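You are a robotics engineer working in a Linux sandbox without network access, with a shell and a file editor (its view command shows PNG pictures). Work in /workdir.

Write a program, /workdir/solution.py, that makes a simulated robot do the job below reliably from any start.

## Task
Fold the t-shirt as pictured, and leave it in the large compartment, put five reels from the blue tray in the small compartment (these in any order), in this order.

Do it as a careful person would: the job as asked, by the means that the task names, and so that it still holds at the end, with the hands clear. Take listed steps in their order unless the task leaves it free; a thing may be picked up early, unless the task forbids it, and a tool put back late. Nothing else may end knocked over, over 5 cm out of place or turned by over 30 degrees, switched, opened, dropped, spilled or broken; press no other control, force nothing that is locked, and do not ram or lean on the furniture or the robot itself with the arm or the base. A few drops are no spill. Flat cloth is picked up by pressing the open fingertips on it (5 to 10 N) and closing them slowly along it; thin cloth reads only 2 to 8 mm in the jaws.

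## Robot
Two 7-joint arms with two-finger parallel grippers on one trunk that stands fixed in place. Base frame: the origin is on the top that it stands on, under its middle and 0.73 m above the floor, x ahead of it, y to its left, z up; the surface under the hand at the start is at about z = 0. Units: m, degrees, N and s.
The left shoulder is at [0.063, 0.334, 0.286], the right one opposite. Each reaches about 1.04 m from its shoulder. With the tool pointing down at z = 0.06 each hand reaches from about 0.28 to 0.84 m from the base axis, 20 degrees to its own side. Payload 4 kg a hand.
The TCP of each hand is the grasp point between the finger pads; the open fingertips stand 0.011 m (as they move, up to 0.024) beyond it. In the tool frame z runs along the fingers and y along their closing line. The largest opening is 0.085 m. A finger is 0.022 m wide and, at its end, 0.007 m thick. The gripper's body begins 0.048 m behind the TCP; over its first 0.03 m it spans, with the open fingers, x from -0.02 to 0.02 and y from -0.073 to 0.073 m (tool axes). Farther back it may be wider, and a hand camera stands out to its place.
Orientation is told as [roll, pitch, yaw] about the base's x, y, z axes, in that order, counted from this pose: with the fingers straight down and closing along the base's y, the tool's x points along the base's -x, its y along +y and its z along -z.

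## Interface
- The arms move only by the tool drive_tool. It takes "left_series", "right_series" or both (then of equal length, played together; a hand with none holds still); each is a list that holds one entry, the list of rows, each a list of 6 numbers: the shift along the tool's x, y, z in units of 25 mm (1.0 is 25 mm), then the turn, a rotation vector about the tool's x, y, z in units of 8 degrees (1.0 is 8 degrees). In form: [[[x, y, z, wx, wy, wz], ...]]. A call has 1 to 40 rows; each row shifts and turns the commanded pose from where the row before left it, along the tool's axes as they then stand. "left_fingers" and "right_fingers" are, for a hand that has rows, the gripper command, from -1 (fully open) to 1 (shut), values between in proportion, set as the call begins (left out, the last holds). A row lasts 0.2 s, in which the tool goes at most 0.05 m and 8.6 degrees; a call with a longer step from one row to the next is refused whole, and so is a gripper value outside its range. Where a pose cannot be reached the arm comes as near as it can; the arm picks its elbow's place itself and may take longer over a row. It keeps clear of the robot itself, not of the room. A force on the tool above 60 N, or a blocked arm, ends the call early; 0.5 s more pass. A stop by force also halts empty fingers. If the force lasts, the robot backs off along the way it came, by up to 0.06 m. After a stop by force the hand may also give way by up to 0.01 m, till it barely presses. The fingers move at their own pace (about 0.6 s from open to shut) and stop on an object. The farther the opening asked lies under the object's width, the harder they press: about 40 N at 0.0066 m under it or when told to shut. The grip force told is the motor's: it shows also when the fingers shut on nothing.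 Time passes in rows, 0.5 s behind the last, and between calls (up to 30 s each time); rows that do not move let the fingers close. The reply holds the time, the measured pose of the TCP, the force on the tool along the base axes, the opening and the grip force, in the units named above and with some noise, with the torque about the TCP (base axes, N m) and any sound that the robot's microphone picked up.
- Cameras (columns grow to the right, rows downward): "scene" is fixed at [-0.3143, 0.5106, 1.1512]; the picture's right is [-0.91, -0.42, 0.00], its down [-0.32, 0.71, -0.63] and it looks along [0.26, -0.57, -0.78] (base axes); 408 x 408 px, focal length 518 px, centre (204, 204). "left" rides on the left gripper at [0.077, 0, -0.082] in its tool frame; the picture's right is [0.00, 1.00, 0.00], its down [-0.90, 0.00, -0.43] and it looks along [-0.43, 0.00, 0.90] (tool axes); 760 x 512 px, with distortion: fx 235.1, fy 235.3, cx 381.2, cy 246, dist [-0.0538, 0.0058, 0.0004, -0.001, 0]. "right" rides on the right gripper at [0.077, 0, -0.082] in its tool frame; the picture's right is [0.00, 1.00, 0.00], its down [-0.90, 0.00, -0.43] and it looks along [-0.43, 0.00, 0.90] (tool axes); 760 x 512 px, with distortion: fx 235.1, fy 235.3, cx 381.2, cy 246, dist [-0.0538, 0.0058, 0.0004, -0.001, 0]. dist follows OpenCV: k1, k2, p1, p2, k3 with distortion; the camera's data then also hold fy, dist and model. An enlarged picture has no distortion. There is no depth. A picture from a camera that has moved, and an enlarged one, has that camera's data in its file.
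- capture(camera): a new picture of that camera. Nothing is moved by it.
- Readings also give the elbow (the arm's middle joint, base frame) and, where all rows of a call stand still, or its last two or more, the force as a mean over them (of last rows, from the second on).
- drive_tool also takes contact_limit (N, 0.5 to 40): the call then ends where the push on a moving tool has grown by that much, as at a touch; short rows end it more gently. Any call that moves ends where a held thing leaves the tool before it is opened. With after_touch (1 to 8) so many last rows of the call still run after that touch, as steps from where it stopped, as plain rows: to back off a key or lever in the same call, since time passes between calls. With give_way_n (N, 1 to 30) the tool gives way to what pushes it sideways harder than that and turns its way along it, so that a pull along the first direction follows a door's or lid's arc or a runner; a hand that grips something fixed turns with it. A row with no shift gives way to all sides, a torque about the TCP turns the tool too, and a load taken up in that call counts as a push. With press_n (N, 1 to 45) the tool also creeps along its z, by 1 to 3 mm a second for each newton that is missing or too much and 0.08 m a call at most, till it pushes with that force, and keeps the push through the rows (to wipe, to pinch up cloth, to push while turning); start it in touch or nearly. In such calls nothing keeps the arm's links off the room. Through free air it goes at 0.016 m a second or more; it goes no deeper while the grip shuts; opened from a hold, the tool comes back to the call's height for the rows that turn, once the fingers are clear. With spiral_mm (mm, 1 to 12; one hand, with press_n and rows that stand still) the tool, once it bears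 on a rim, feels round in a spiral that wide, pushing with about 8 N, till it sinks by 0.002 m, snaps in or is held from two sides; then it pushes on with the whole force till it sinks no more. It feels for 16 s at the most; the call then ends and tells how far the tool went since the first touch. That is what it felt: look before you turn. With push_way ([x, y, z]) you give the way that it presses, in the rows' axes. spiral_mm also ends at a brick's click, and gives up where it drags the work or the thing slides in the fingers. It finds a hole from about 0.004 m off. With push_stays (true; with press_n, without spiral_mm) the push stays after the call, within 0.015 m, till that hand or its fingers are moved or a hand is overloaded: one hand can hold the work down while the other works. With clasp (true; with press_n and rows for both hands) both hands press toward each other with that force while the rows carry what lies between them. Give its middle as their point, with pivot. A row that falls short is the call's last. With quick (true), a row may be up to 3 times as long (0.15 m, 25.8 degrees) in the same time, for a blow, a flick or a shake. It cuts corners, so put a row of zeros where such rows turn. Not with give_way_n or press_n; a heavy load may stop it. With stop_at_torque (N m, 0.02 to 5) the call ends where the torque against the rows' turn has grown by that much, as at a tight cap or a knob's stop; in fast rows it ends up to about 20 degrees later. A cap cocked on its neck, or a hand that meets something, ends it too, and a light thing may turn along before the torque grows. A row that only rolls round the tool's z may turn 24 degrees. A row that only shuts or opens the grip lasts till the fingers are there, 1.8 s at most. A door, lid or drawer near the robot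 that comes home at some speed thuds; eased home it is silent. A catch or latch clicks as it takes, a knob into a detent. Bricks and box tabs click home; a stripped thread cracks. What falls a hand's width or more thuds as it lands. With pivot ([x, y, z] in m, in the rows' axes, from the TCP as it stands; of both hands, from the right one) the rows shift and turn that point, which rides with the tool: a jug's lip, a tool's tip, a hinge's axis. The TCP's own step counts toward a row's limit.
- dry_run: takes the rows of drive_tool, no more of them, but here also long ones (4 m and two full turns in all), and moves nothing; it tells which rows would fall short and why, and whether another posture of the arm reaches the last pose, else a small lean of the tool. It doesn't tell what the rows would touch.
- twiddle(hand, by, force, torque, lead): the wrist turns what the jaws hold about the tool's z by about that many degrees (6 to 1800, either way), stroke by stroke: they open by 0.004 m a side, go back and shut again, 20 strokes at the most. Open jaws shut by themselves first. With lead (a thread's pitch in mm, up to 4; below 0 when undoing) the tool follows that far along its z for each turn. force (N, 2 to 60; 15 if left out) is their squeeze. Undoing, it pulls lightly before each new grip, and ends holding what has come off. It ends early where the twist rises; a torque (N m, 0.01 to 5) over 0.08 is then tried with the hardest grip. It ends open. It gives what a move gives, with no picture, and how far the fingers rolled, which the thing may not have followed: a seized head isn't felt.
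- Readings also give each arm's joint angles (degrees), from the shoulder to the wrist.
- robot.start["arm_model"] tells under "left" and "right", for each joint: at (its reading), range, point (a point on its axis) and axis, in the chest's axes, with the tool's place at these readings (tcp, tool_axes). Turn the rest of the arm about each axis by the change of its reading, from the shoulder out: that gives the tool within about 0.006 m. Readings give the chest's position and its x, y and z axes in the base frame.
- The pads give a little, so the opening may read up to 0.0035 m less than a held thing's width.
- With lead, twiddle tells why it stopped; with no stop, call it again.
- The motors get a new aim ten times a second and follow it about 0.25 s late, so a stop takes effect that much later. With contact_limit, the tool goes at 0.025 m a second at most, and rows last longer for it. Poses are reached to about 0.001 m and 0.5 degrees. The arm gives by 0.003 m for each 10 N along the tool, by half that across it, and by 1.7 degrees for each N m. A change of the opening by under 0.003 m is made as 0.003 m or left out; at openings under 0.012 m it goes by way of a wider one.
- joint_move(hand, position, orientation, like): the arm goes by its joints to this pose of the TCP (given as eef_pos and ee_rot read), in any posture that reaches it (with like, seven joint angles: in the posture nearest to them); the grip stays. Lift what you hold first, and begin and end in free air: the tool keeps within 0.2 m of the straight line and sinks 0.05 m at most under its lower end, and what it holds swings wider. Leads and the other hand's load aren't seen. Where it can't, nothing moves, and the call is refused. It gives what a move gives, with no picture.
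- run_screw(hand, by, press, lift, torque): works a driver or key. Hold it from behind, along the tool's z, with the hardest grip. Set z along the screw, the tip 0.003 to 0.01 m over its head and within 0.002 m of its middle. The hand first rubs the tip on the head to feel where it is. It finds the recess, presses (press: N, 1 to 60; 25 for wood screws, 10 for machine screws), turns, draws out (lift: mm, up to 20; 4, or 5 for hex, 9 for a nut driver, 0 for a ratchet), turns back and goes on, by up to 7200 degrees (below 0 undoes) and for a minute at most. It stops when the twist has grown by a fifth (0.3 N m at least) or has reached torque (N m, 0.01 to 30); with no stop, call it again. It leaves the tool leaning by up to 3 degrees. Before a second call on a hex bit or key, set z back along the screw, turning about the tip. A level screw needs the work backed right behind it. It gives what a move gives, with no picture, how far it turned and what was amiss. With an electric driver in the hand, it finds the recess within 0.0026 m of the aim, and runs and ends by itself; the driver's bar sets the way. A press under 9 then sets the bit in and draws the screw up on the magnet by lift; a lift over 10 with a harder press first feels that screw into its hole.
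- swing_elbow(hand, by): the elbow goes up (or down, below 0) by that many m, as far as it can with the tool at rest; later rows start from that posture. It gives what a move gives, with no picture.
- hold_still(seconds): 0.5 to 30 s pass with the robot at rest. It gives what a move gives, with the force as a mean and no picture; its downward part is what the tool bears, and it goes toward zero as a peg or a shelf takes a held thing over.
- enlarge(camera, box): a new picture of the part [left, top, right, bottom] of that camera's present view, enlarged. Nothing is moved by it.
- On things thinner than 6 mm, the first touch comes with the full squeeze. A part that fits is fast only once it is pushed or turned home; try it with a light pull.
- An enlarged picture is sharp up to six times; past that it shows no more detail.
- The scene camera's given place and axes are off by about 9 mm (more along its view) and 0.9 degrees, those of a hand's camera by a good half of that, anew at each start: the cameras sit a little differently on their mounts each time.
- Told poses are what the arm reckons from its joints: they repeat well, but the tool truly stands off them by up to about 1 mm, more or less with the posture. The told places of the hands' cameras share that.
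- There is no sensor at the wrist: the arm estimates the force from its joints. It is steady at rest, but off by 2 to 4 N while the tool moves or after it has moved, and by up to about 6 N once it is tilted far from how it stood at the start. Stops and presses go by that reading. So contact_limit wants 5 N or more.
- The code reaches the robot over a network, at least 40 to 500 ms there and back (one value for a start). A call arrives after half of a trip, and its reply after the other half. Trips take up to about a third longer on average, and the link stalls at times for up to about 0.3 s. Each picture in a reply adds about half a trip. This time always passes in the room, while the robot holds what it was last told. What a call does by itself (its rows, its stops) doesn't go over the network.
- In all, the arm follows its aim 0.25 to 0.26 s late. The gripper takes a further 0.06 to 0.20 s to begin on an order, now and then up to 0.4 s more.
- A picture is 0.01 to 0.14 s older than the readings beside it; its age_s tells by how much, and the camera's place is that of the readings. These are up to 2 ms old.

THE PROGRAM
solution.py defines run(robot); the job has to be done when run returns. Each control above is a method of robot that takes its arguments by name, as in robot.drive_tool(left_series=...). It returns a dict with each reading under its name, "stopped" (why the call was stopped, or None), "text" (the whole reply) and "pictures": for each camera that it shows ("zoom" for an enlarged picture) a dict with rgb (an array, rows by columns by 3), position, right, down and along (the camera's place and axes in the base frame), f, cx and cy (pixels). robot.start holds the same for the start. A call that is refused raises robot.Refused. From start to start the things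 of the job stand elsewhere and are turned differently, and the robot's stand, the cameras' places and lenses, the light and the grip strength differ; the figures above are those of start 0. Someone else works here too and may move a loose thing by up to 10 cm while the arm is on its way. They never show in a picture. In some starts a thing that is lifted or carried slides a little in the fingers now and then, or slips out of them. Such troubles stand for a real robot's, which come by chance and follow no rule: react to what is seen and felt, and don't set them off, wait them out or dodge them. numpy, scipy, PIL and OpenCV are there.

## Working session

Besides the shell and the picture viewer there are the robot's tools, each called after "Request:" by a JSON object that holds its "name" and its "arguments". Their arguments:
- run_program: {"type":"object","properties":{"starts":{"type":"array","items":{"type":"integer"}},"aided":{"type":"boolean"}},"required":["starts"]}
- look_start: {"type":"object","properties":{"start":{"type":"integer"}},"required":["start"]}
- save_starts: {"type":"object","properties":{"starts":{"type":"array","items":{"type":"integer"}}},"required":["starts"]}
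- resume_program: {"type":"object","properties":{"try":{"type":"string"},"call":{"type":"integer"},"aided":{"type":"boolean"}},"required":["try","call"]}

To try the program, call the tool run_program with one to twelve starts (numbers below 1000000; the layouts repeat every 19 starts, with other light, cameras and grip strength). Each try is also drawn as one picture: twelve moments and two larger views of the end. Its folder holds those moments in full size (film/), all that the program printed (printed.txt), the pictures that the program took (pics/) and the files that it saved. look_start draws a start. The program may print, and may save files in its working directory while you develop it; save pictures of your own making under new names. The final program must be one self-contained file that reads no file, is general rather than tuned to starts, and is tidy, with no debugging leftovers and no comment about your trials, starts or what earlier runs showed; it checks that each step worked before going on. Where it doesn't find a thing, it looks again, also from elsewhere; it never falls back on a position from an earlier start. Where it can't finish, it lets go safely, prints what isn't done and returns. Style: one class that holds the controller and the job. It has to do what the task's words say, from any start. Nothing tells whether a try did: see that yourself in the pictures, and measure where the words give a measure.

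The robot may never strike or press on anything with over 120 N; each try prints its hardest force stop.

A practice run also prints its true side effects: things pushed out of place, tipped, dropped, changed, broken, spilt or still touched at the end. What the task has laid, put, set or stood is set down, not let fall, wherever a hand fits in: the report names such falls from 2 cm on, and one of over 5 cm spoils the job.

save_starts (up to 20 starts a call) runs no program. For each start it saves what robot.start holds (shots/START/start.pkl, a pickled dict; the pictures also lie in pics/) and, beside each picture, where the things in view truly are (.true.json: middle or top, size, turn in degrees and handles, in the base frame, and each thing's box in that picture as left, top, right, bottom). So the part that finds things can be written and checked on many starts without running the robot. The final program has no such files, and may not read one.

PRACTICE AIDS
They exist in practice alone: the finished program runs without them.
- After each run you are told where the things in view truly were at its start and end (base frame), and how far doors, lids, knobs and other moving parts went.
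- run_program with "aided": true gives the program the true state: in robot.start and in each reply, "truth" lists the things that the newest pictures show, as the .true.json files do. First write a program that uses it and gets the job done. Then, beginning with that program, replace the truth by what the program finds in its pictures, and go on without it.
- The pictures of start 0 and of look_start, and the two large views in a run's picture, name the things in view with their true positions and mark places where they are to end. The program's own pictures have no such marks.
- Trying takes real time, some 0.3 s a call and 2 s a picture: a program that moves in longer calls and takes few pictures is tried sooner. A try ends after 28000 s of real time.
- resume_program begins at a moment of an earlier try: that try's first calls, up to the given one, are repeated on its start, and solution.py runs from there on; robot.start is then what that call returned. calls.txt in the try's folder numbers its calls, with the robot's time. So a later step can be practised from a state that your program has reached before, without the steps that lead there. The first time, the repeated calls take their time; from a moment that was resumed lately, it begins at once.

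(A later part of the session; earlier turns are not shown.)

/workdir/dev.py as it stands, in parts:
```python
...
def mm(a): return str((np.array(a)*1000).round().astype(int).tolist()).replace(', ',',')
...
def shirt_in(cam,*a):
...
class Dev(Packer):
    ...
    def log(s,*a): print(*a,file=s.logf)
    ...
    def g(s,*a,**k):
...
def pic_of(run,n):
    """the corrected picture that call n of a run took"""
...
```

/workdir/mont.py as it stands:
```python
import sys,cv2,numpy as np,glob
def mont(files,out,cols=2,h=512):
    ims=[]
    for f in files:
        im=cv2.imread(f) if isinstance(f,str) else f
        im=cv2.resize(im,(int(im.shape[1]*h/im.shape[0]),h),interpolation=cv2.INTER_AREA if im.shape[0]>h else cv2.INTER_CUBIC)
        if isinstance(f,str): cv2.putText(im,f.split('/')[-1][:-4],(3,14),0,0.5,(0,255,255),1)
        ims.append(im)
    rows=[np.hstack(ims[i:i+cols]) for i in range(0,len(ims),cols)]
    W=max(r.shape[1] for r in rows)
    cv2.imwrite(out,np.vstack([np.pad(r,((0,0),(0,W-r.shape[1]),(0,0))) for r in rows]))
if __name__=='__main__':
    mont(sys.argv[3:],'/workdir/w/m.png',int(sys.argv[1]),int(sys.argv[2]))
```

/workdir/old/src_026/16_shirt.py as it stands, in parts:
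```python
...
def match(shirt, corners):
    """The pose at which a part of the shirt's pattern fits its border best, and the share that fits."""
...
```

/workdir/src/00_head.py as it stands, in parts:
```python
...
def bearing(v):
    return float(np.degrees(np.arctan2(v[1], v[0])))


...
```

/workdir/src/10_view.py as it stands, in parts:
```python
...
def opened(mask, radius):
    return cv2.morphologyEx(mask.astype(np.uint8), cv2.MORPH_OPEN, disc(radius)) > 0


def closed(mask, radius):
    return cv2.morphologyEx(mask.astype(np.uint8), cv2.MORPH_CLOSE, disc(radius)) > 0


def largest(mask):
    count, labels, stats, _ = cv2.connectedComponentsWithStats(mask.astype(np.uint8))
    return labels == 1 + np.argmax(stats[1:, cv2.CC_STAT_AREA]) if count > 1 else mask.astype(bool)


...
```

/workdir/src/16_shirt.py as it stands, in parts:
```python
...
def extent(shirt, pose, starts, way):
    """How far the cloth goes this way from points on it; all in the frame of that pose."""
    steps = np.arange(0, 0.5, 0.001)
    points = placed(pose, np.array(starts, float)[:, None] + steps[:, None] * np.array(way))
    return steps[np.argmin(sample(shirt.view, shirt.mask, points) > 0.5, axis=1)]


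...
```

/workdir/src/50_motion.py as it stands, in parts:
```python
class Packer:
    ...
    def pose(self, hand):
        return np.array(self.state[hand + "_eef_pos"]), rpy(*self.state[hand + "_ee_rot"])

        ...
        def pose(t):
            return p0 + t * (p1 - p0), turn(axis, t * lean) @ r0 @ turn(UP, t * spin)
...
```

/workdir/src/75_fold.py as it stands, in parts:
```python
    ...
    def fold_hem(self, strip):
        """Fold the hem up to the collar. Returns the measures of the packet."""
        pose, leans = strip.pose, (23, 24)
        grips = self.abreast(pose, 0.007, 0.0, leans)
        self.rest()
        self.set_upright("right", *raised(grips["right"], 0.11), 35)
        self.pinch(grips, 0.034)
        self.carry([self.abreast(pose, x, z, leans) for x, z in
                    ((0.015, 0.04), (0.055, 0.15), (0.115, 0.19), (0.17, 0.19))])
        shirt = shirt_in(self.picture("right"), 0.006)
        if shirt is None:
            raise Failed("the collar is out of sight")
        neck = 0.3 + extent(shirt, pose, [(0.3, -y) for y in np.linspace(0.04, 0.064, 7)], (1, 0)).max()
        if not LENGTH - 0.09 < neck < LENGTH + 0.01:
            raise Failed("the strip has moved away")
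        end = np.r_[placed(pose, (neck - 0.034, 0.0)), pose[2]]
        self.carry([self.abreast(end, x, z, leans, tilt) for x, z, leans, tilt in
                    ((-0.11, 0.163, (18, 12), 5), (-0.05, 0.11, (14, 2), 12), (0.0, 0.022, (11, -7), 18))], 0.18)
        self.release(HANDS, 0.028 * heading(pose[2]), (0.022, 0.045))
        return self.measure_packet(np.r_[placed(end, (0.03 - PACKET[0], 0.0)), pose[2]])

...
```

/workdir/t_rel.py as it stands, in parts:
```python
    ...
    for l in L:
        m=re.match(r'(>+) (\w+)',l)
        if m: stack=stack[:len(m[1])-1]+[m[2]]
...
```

View /workdir/w/m.png

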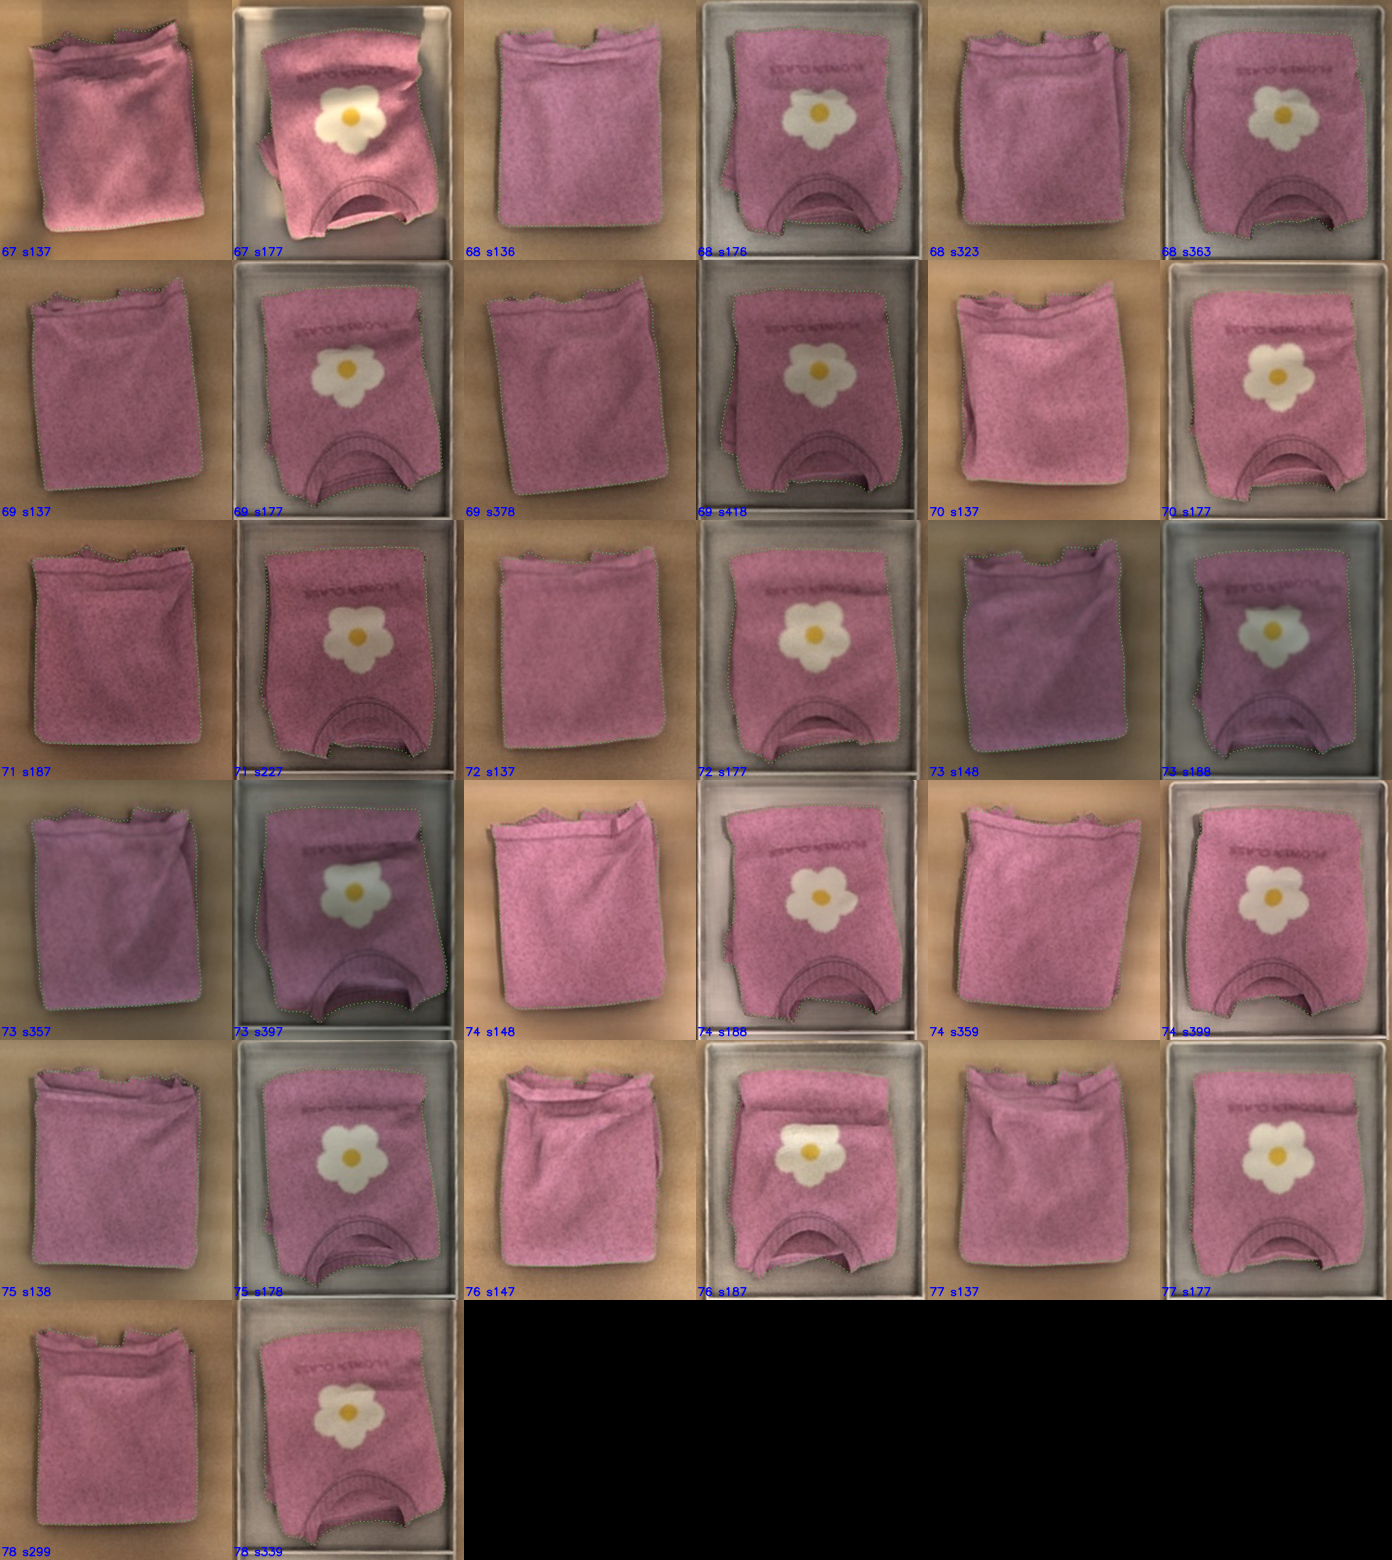

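```bash
cd /workdir; cat > t_skew.py <<'E'
import sys,re,glob,pickle
from dev import *
rows=[]
for pat in sys.argv[1].split(','):
 for R in sorted(glob.glob('/workdir/runs/'+pat)):
    run=R.split('/')[-1]; L=open(R+'/log.txt').read().split('\n'); last=None; S=None; cur=None
    for i,l in enumerate(L):
        if l.startswith('   shirt s'): last=int(l.split()[1][1:4])
        m=re.match(r'   S top (\d+) own (\S+) neck (\S+)',l)
        if m: S=(np.array(eval(m[2]))/1000,np.array(eval(m[3]))/1000)
        m=re.match(r'>+ fold_hem @\S+ \S+ pose(\S+) w(\S+) near(\S+)',l)
        if m: cur=dict(run=run,pose=np.array(eval(m[1])),w=eval(m[2]),near=np.array(eval(m[3])),gaps=[],F=[]); inh=True
        m=re.match(r'#(\d+) \S+ ([lr]) (\S+) (\S+) F(\S+) g([\d.]+)',l)
        if m and cur is not None and 'slant' not in cur and float(m[6])<10: cur['gaps'].append(float(m[6])); cur['F'].append(eval(m[5])[2])
        if re.match(r'<+ fold_hem pose',l):
            sh=shirt_in(pic_of(run,last),0.012); P=cur['pose']; ys=np.linspace(-0.07,0.07,15)
            near=0.3-extent(sh,P,np.c_[0*ys+0.3,ys],(-1,0)); k=np.polyfit(ys,near,1); cur['slant']=-np.degrees(k[0]); cur['fold']=k[1]
            xs=np.linspace(k[1]+0.015,k[1]+0.18,9); lf,rt=(extent(sh,P,np.c_[xs,0*xs],(0,s)) for s in (1,-1))
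            cur['lf'],cur['rt']=lf,rt
            cur['hemxy']=own(P,S[0][:2,:2]); cur['neck']=own(P,S[1][:2])
        if re.match(r'<+ inspect ',l):
            sh=shirt_in(pic_of(run,last),0.02); v=sh.view
            yel=(v.tint[...,1]<-0.15)&sh.mask&closed(sh.pale,14); dot=v.xy[largest(opened(yel,2))].mean(0)
            far=sh.border[sh.border[:,0]>sh.border[:,0].max()-0.04]; ym=(far[:,1].max()+far[:,1].min())/2
            ys=np.linspace(-0.06,0.06,13); f=extent(sh,np.array([0.4,ym,0]),np.c_[0*ys,ys],(1,0)); fs=-np.degrees(np.polyfit(ys,f,1)[0])
            ax=bearing(np.array([0.4+np.mean(f),ym])-S[1][:2]); hem=bearing(np.array([0.4+np.mean(f),ym])-S[0][:2,:2].mean(0))
            (c,s,a)=cv2.minAreaRect((sh.border*1000).astype(np.float32))
            print(run[1:3],run[-2:],f"nearR-L {cur['near'][:3].mean()-cur['near'][-3:].mean():5.1f} g{cur['gaps'][2:4]} F{cur['F'][:2]} | slant {cur['slant']:5.1f} fold {cur['fold']*1000:.0f} L{mm(cur['lf'][[0,4,8]])} R{mm(cur['rt'][[0,4,8]])} hem{mm(cur['hemxy'])} neck{mm(cur['neck'])} | tray: foldslant {fs:5.1f} front {ax:5.1f} hem {hem:5.1f} w {min(s):.0f}")
            rows.append((cur['slant'],fs,ax,hem,min(s),cur['near'][:3].mean()-cur['near'][-3:].mean(),cur['gaps'][3]-cur['gaps'][2]))
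rows=np.array(rows); print(rows.mean(0).round(1),rows.std(0).round(1)); print(np.corrcoef(rows.T).round(2))
E
python t_skew.py '027_*,028_*'
```

```text
27 55 nearR-L  -7.0 g[3.1, 4.4] F[10, 15] | slant  -1.0 fold 205 L[87,84,78] R[90,99,117] hem[[415,-77],[419,39]] neck[410,-9] | tray: foldslant  -2.5 front  -3.2 hem  -0.0 w 200
27 57 nearR-L  -2.7 g[2.4, 3.1] F[8, 10] | slant  -4.7 fold 212 L[74,86,92] R[84,87,87] hem[[423,-30],[405,31]] neck[411,-13] | tray: foldslant  -8.4 front   2.3 hem  -1.9 w 184
27 58 nearR-L  -8.0 g[2.3, 3.2] F[10, 15] | slant   1.7 fold 207 L[84,85,82] R[86,88,86] hem[[422,-28],[400,32]] neck[412,-5] | tray: foldslant   2.4 front   0.4 hem   3.3 w 183
27 59 nearR-L  -3.3 g[2.0, 3.6] F[8, 14] | slant   1.6 fold 212 L[90,90,87] R[81,87,92] hem[[422,-16],[415,33]] neck[412,-10] | tray: foldslant  -1.6 front   2.6 hem  -2.4 w 186
27 60 nearR-L  -6.3 g[2.8, 3.1] F[9, 16] | slant   0.1 fold 204 L[83,85,80] R[93,99,103] hem[[415,-48],[408,27]] neck[410,2] | tray: foldslant   1.5 front  -1.5 hem   1.8 w 191
27 61 nearR-L  -7.3 g[2.9, 4.0] F[9, 13] | slant   2.8 fold 204 L[86,89,91] R[95,93,83] hem[[421,-20],[405,36]] neck[405,-10] | tray: foldslant  -2.4 front   4.9 hem  -0.0 w 189
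27 62 nearR-L  -4.0 g[2.6, 2.6] F[9, 10] | slant   2.4 fold 209 L[87,88,92] R[90,88,86] hem[[420,-17],[411,30]] neck[417,-17] | tray: foldslant  -1.1 front   6.6 hem   1.8 w 181
27 63 nearR-L  -5.3 g[2.3, 2.6] F[11, 13] | slant   3.7 fold 209 L[87,92,87] R[89,93,91] hem[[422,-34],[407,24]] neck[412,-6] | tray: foldslant  -3.0 front   3.8 hem   2.9 w 193
27 64 nearR-L  -6.7 g[3.6, 3.9] F[7, 16] | slant   2.4 fold 212 L[87,87,89] R[92,94,91] hem[[427,-28],[421,43]] neck[406,-8] | tray: foldslant   2.2 front   6.3 hem   2.8 w 192
27 66 nearR-L  -7.3 g[2.5, 3.1] F[10, 16] | slant  -1.0 fold 209 L[87,88,89] R[92,96,92] hem[[419,-34],[414,37]] neck[412,-9] | tray: foldslant   1.3 front   2.1 hem   0.3 w 194
28 67 nearR-L  -5.3 g[1.6, 3.5] F[8, 14] | slant   5.2 fold 207 L[77,85,87] R[97,91,84] hem[[420,-10],[387,57]] neck[411,-1] | tray: foldslant   4.9 front   6.4 hem  -2.1 w 189
28 68 nearR-L  -6.7 g[2.7, 3.6] F[9, 16] | slant   0.9 fold 211 L[92,92,91] R[86,84,83] hem[[424,-24],[413,41]] neck[410,2] | tray: foldslant  -1.7 front   2.4 hem   0.1 w 196
28 68 nearR-L  -4.7 g[2.4, 3.6] F[5, 14] | slant  -0.0 fold 212 L[89,91,84] R[87,93,92] hem[[418,-7],[399,41]] neck[409,-6] | tray: foldslant  -0.9 front   4.0 hem  -7.3 w 198
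28 69 nearR-L  -1.0 g[2.6, 2.9] F[8, 17] | slant   4.6 fold 210 L[78,86,87] R[93,91,82] hem[[423,-15],[412,24]] neck[413,11] | tray: foldslant   3.2 front   5.4 hem   2.5 w 190
28 69 nearR-L  -4.7 g[3.2, 2.9] F[6, 18] | slant   3.5 fold 210 L[86,91,96] R[85,83,79] hem[[425,-16],[418,49]] neck[416,-2] | tray: foldslant  -0.5 front   3.3 hem  -1.5 w 196
28 70 nearR-L  -2.7 g[2.5, 3.2] F[10, 16] | slant  -2.5 fold 214 L[85,85,90] R[93,93,84] hem[[422,-16],[416,31]] neck[412,0] | tray: foldslant  -1.4 front   4.1 hem  -0.9 w 190
28 71 nearR-L  -3.3 g[2.3, 3.2] F[11, 14] | slant   0.7 fold 212 L[88,88,90] R[93,88,82] hem[[423,-27],[402,43]] neck[416,-18] | tray: foldslant   2.5 front   5.8 hem   4.2 w 188
28 72 nearR-L  -4.3 g[2.4, 2.7] F[9, 15] | slant   5.0 fold 211 L[86,88,86] R[85,85,83] hem[[421,-20],[402,32]] neck[414,6] | tray: foldslant  -0.2 front   2.9 hem   0.2 w 184
28 73 nearR-L  -4.0 g[3.2, 3.2] F[14, 12] | slant   3.8 fold 213 L[88,91,85] R[84,83,84] hem[[431,-33],[420,23]] neck[416,7] | tray: foldslant   1.7 front  -0.0 hem   1.5 w 176
28 73 nearR-L  -5.7 g[2.3, 3.2] F[11, 15] | slant   1.1 fold 209 L[86,90,89] R[87,86,87] hem[[423,-23],[401,37]] neck[418,-4] | tray: foldslant  -0.7 front   5.5 hem  -2.8 w 200
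28 74 nearR-L  -9.0 g[2.8, 3.2] F[8, 20] | slant   1.9 fold 208 L[86,88,90] R[86,87,86] hem[[422,-17],[402,42]] neck[414,-13] | tray: foldslant   2.3 front   6.6 hem   1.5 w 191
28 74 nearR-L   0.3 g[2.4, 2.4] F[10, 15] | slant  -0.8 fold 209 L[88,89,84] R[83,91,101] hem[[416,-44],[421,41]] neck[414,3] | tray: foldslant  -1.9 front  -4.3 hem  -4.2 w 196
28 75 nearR-L  -3.0 g[3.1, 2.7] F[10, 15] | slant  -0.8 fold 208 L[89,87,88] R[90,90,90] hem[[414,-21],[419,31]] neck[409,-10] | tray: foldslant   0.5 front   5.1 hem   1.5 w 188
28 76 nearR-L  -3.7 g[2.3, 3.6] F[9, 16] | slant   3.6 fold 208 L[80,82,78] R[87,88,81] hem[[420,-18],[409,15]] neck[412,7] | tray: foldslant  -2.1 front  -2.6 hem  -4.2 w 184
28 77 nearR-L  -2.0 g[2.4, 3.2] F[7, 14] | slant   1.7 fold 208 L[89,86,85] R[95,93,87] hem[[417,-21],[417,31]] neck[410,1] | tray: foldslant  -1.4 front   1.0 hem  -2.5 w 188
28 78 nearR-L  -3.7 g[3.2, 3.7] F[11, 16] | slant   1.5 fold 211 L[87,85,84] R[88,88,85] hem[[422,-14],[414,32]] neck[410,3] | tray: foldslant   4.0 front   4.5 hem  -1.2 w 194
[ 1.4e+00 -1.0e-01  2.9e+00 -3.0e-01  1.9e+02 -4.7e+00  6.0e-01] [2.3 2.7 3.1 2.7 5.9 2.2 0.6]
[[ 1.    0.49  0.24  0.19 -0.25 -0.11  0.02]
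 [ 0.49  1.    0.32  0.36 -0.03 -0.2  -0.04]
 [ 0.24  0.32  1.    0.28 -0.01 -0.16 -0.05]
 [ 0.19  0.36  0.28  1.   -0.31 -0.31 -0.37]
 [-0.25 -0.03 -0.01 -0.31  1.   -0.18  0.11]
 [-0.11 -0.2  -0.16 -0.31 -0.18  1.   -0.22]
 [ 0.02 -0.04 -0.05 -0.37  0.11 -0.22  1.  ]]
```

```bash
cd /workdir; awk '/> turn_into_tray/{p=1} p{print} /> inspect/{if(p)exit}' runs/028_start68/log.txt | grep -v '^#.* r \[45[01],-5' | sed -n '22,60p' | cut -c1-200; cat > t_hang.py <<'E'
import sys,re,glob
from dev import *
from mont import mont
ims=[]
for R in sorted(glob.glob('/workdir/runs/'+sys.argv[1])):
    run=R.split('/')[-1]; L=open(R+'/log.txt').read().split('\n'); on=False
    for i,l in enumerate(L):
        m=re.match(r'(>+) (\w+)',l)
        if m and m[2]=='measure_packet' and any('turn_into_tray @' in k for k in L[max(0,i-40):i]) and len(m[1])==4: on=True
        if on and 'capture right' in l:
            n=int(l.split()[0][1:]); c=pic_of(run,n); im=c['rgb'][...,::-1][0:420,130:630].copy(); cv2.putText(im,f'{run[-2:]} {n}',(3,20),0,0.8,(255,0,0),2); ims.append(im); on=False
            print(run,n,L[i+1][:150],L[i+2][:150] if 'refine' in L[i+2] else '')
mont(ims[:12],'w/m.png',4,330)
E
python t_hang.py '028_*'
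```

```text
   shirt s150.jpg mid[482,-142] area 0.036 print 0.00
<<<< measure_packet pose[0.379,-0.143,0.803] w[181,179,178,177,174,172,171,172,175] near[1,0,0,0,0,0,0,1,1] far[213,208,212,199,194,196,213,210,211]
#151 373s/2070 l [450,281,299] [0,0,-180] F[0,-1,2] g84.8 q[14,12,9,94,-2,73,-4] 
#152 376s/2076 l [386,-72,73] [15,-11,-92] F[2,-1,0] g44.8 q[84,43,46,111,-58,29,-90] 
#152 376s/2076 r [388,-214,73] [-15,-11,94] F[0,-1,-1] g45.6 q[-7,26,-24,139,-66,-3,-34] 
#153 378s/2086 l [389,-70,31] [15,-11,-92] F[0,-2,0] g44.8 q[79,46,38,112,-66,23,-82] 
#153 378s/2086 r [392,-214,31] [-15,-11,94] F[1,0,-1] g45.6 q[-15,40,-37,140,-51,-19,-47] 
   S top 39 own [[593,-169,6],[582,-104,14],[473,-178,11],[454,-130,19]] neck [579,-143,2] open 0.24
#154 380s/2112 l [397,-72,30] [16,-11,-92] F[-1,-3,5] g8.0 q[78,46,38,111,-67,22,-82] 
#154 380s/2112 r [399,-214,30] [-16,-10,94] F[3,-2,4] g8.8 q[-14,40,-36,139,-52,-18,-46] 
   S top 38 own [[588,-176,6],[576,-102,16],[470,-180,11],[454,-131,19]] neck [578,-147,2] open 0.23
#155 383s/2162 l [478,-70,266] [0,-11,-89] F[0,-2,-1] g7.6 q[66,40,54,70,-42,81,-105] 
#155 383s/2162 r [480,-214,266] [0,-11,91] F[1,0,-2] g7.6 q[24,18,23,94,-19,69,-84] 
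   S top 268 own [[498,-191,60],[501,-101,67],[483,-185,168],[486,-134,179]] neck [473,-153,52] open 0.08
#156 387s/2200 l [222,-287,269] [0,-11,-90] F[1,-1,1] g7.6 q[96,45,53,58,-41,81,-142] 
#156 387s/2200 r [222,-430,270] [0,-11,90] F[0,1,-2] g7.6 q[5,-12,40,123,-1,72,-55] 
   S top 271 own [[233,-408,62],[232,-318,69],[223,-401,170],[227,-351,180]] neck [205,-368,55] open 0.07
#157 387s capture right
   S top 271 own [[257,-409,64],[257,-318,71],[231,-401,170],[234,-351,180]] neck [233,-370,54] open 0.09
   refine kit tray [0.304,-0.358,-0.078] -> [0.303,-0.356,-0.109] true [0.302,-0.358,0.000]
#158 388s/2217 l [222,-284,269] [0,-11,-90] F[-1,-1,0] g7.6 q[96,45,53,59,-41,81,-141] 
#158 388s/2217 r [223,-428,269] [0,-11,90] F[1,1,-2] g7.6 q[5,-13,39,123,0,72,-56] 
   S top 270 own [[246,-407,62],[245,-317,69],[227,-399,170],[230,-348,179]] neck [219,-367,54] open 0.08
#159 391s/2262 l [413,-286,44] [-8,-11,-89] F[-2,0,0] g7.6 q[67,69,42,45,-54,75,-124] 
#159 391s/2262 r [412,-426,44] [7,-11,89] F[-1,0,1] g7.6 q[1,41,34,112,-38,50,-32] 
   S top 47 own [[251,-417,9],[266,-295,10],[341,-398,20],[347,-346,16]] neck [242,-365,8] open 0.23
#160 393s/2286 l [413,-285,42] [-7,-11,-89] F[-1,0,-1] g25.6 q[68,69,42,45,-54,74,-124] 
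#160 393s/2286 r [412,-426,43] [7,-11,89] F[0,0,-2] g24.8 q[1,42,34,112,-38,50,-32] 
   S top 46 own [[250,-417,9],[265,-295,10],[340,-397,21],[346,-346,16]] neck [240,-364,9] open 0.24
#161 395s/2305 l [441,-286,113] [-7,-11,-89] F[1,-1,-3] g40.4 q[62,68,42,32,-52,84,-130] 
#161 395s/2305 r [441,-426,113] [7,-11,89] F[-1,-1,-2] g39.6 q[4,36,38,104,-31,62,-41] 
   S top 45 own [[250,-417,9],[265,-295,10],[341,-398,21],[346,-346,17]] neck [240,-364,8] open 0.25
#162 398s/2310 l [448,280,301] [0,0,-180] F[-1,-1,1] g40.4 q[-4,12,-14,93,3,73,-10] 
#162 398s/2310 r [449,-550,300] [0,0,-180] F[0,0,-1] g39.6 q[-11,20,26,84,-9,77,38] 
>>> slide_tray @162 398s [0.370,-0.155,0.000]
#163 400s/2312 r [342,-471,194] [0,0,180] F[1,0,-2] g59.6 q[-5,9,24,119,-5,51,32] 
#164 400s capture right
   refine kit tray [0.303,-0.356,-0.109] -> [0.303,-0.358,0.039] true [0.302,-0.358,0.000]
#165 402s/2317 r [342,-474,60] [0,0,-180] F[-1,0,0] g18.4 q[-15,28,15,129,-18,24,46] 
028_start67 158    S top 273 own [[248,-410,65],[236,-329,74],[250,-368,181],[223,-382,188]] neck [220,-387,53] open 0.08    refine kit tray [0.305,-0.371,0.071] -> [0.303,-0.368,0.165] true [0.304,-0.371,0.000]
028_start68 157    S top 271 own [[257,-409,64],[257,-318,71],[231,-401,170],[234,-351,180]] neck [233,-370,54] open 0.09    refine kit tray [0.304,-0.358,-0.078] -> [0.303,-0.356,-0.109] true [0.302,-0.358,0.000]
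028_start68 344    S top 272 own [[243,-380,67],[242,-302,76],[223,-390,155],[219,-330,163]] neck [222,-376,54] open 0.09    refine kit tray [0.303,-0.361,0.320] -> [0.303,-0.359,0.232] true [0.302,-0.360,0.000]
028_start69 158    S top 271 own [[247,-413,68],[235,-337,64],[237,-421,161],[225,-356,174]] neck [218,-384,52] open 0.08    refine kit tray [0.307,-0.376,-0.276] -> [0.306,-0.374,-0.306] true [0.306,-0.375,0.000]
028_start69 399    S top 270 own [[248,-411,61],[249,-308,61],[252,-356,160],[232,-345,178]] neck [227,-371,49] open 0.08    refine kit tray [0.305,-0.357,-0.328] -> [0.305,-0.355,-0.282] true [0.304,-0.355,0.000]
028_start70 158    S top 273 own [[250,-410,69],[255,-332,69],[232,-421,150],[225,-321,160]] neck [234,-380,58] open 0.09    refine kit tray [0.304,-0.371,0.262] -> [0.303,-0.370,0.267] true [0.304,-0.371,0.000]
028_start71 208    S top 270 own [[248,-431,58],[245,-339,71],[233,-422,134],[230,-373,110]] neck [227,-396,46] open 0.08    refine kit tray [0.305,-0.376,0.019] -> [0.304,-0.374,0.046] true [0.304,-0.376,0.000]
028_start72 158    S top 271 own [[242,-406,61],[240,-339,68],[228,-432,148],[223,-336,169]] neck [221,-377,50] open 0.08    refine kit tray [0.304,-0.372,-0.094] -> [0.302,-0.371,-0.064] true [0.305,-0.372,0.000]
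028_start73 169    S top 273 own [[260,-393,60],[251,-326,69],[252,-413,174],[222,-314,170]] neck [240,-352,58] open 0.08    refine kit tray [0.309,-0.356,-0.304] -> [0.309,-0.354,-0.378] true [0.310,-0.355,0.000]
028_start73 378    S top 268 own [[241,-401,58],[242,-303,66],[238,-409,126],[221,-317,135]] neck [220,-374,46] open 0.09    refine kit tray [0.305,-0.356,0.007] -> [0.304,-0.354,-0.181] true [0.306,-0.355,0.000]
028_start74 169    S top 273 own [[250,-409,58],[239,-325,77],[234,-402,138],[236,-370,165]] neck [229,-386,49] open 0.08    refine kit tray [0.306,-0.363,-0.135] -> [0.304,-0.362,-0.038] true [0.304,-0.363,0.000]
028_start74 380    S top 271 own [[248,-432,67],[257,-336,68],[234,-439,143],[228,-376,169]] neck [237,-381,49] open 0.09    refine kit tray [0.306,-0.392,-0.109] -> [0.303,-0.392,-0.098] true [0.304,-0.393,0.000]
028_start75 159    S top 270 own [[247,-412,65],[247,-333,62],[230,-428,151],[216,-325,155]] neck [227,-387,52] open 0.08    refine kit tray [0.304,-0.373,0.039] -> [0.302,-0.371,0.179] true [0.304,-0.373,0.000]
028_start76 168    S top 272 own [[257,-403,69],[247,-346,67],[246,-437,139],[218,-361,187]] neck [237,-374,52] open 0.09    refine kit tray [0.306,-0.383,0.071] -> [0.305,-0.382,-0.019] true [0.304,-0.382,0.000]
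028_start77 158    S top 270 own [[247,-393,63],[245,-321,66],[228,-409,155],[221,-321,150]] neck [229,-367,50] open 0.08    refine kit tray [0.305,-0.372,-0.037] -> [0.305,-0.371,-0.070] true [0.307,-0.371,0.000]
028_start78 320    S top 273 own [[245,-403,68],[247,-319,59],[243,-432,150],[216,-332,150]] neck [229,-378,55] open 0.09    refine kit tray [0.305,-0.366,0.031] -> [0.305,-0.363,0.001] true [0.308,-0.365,0.000]
```

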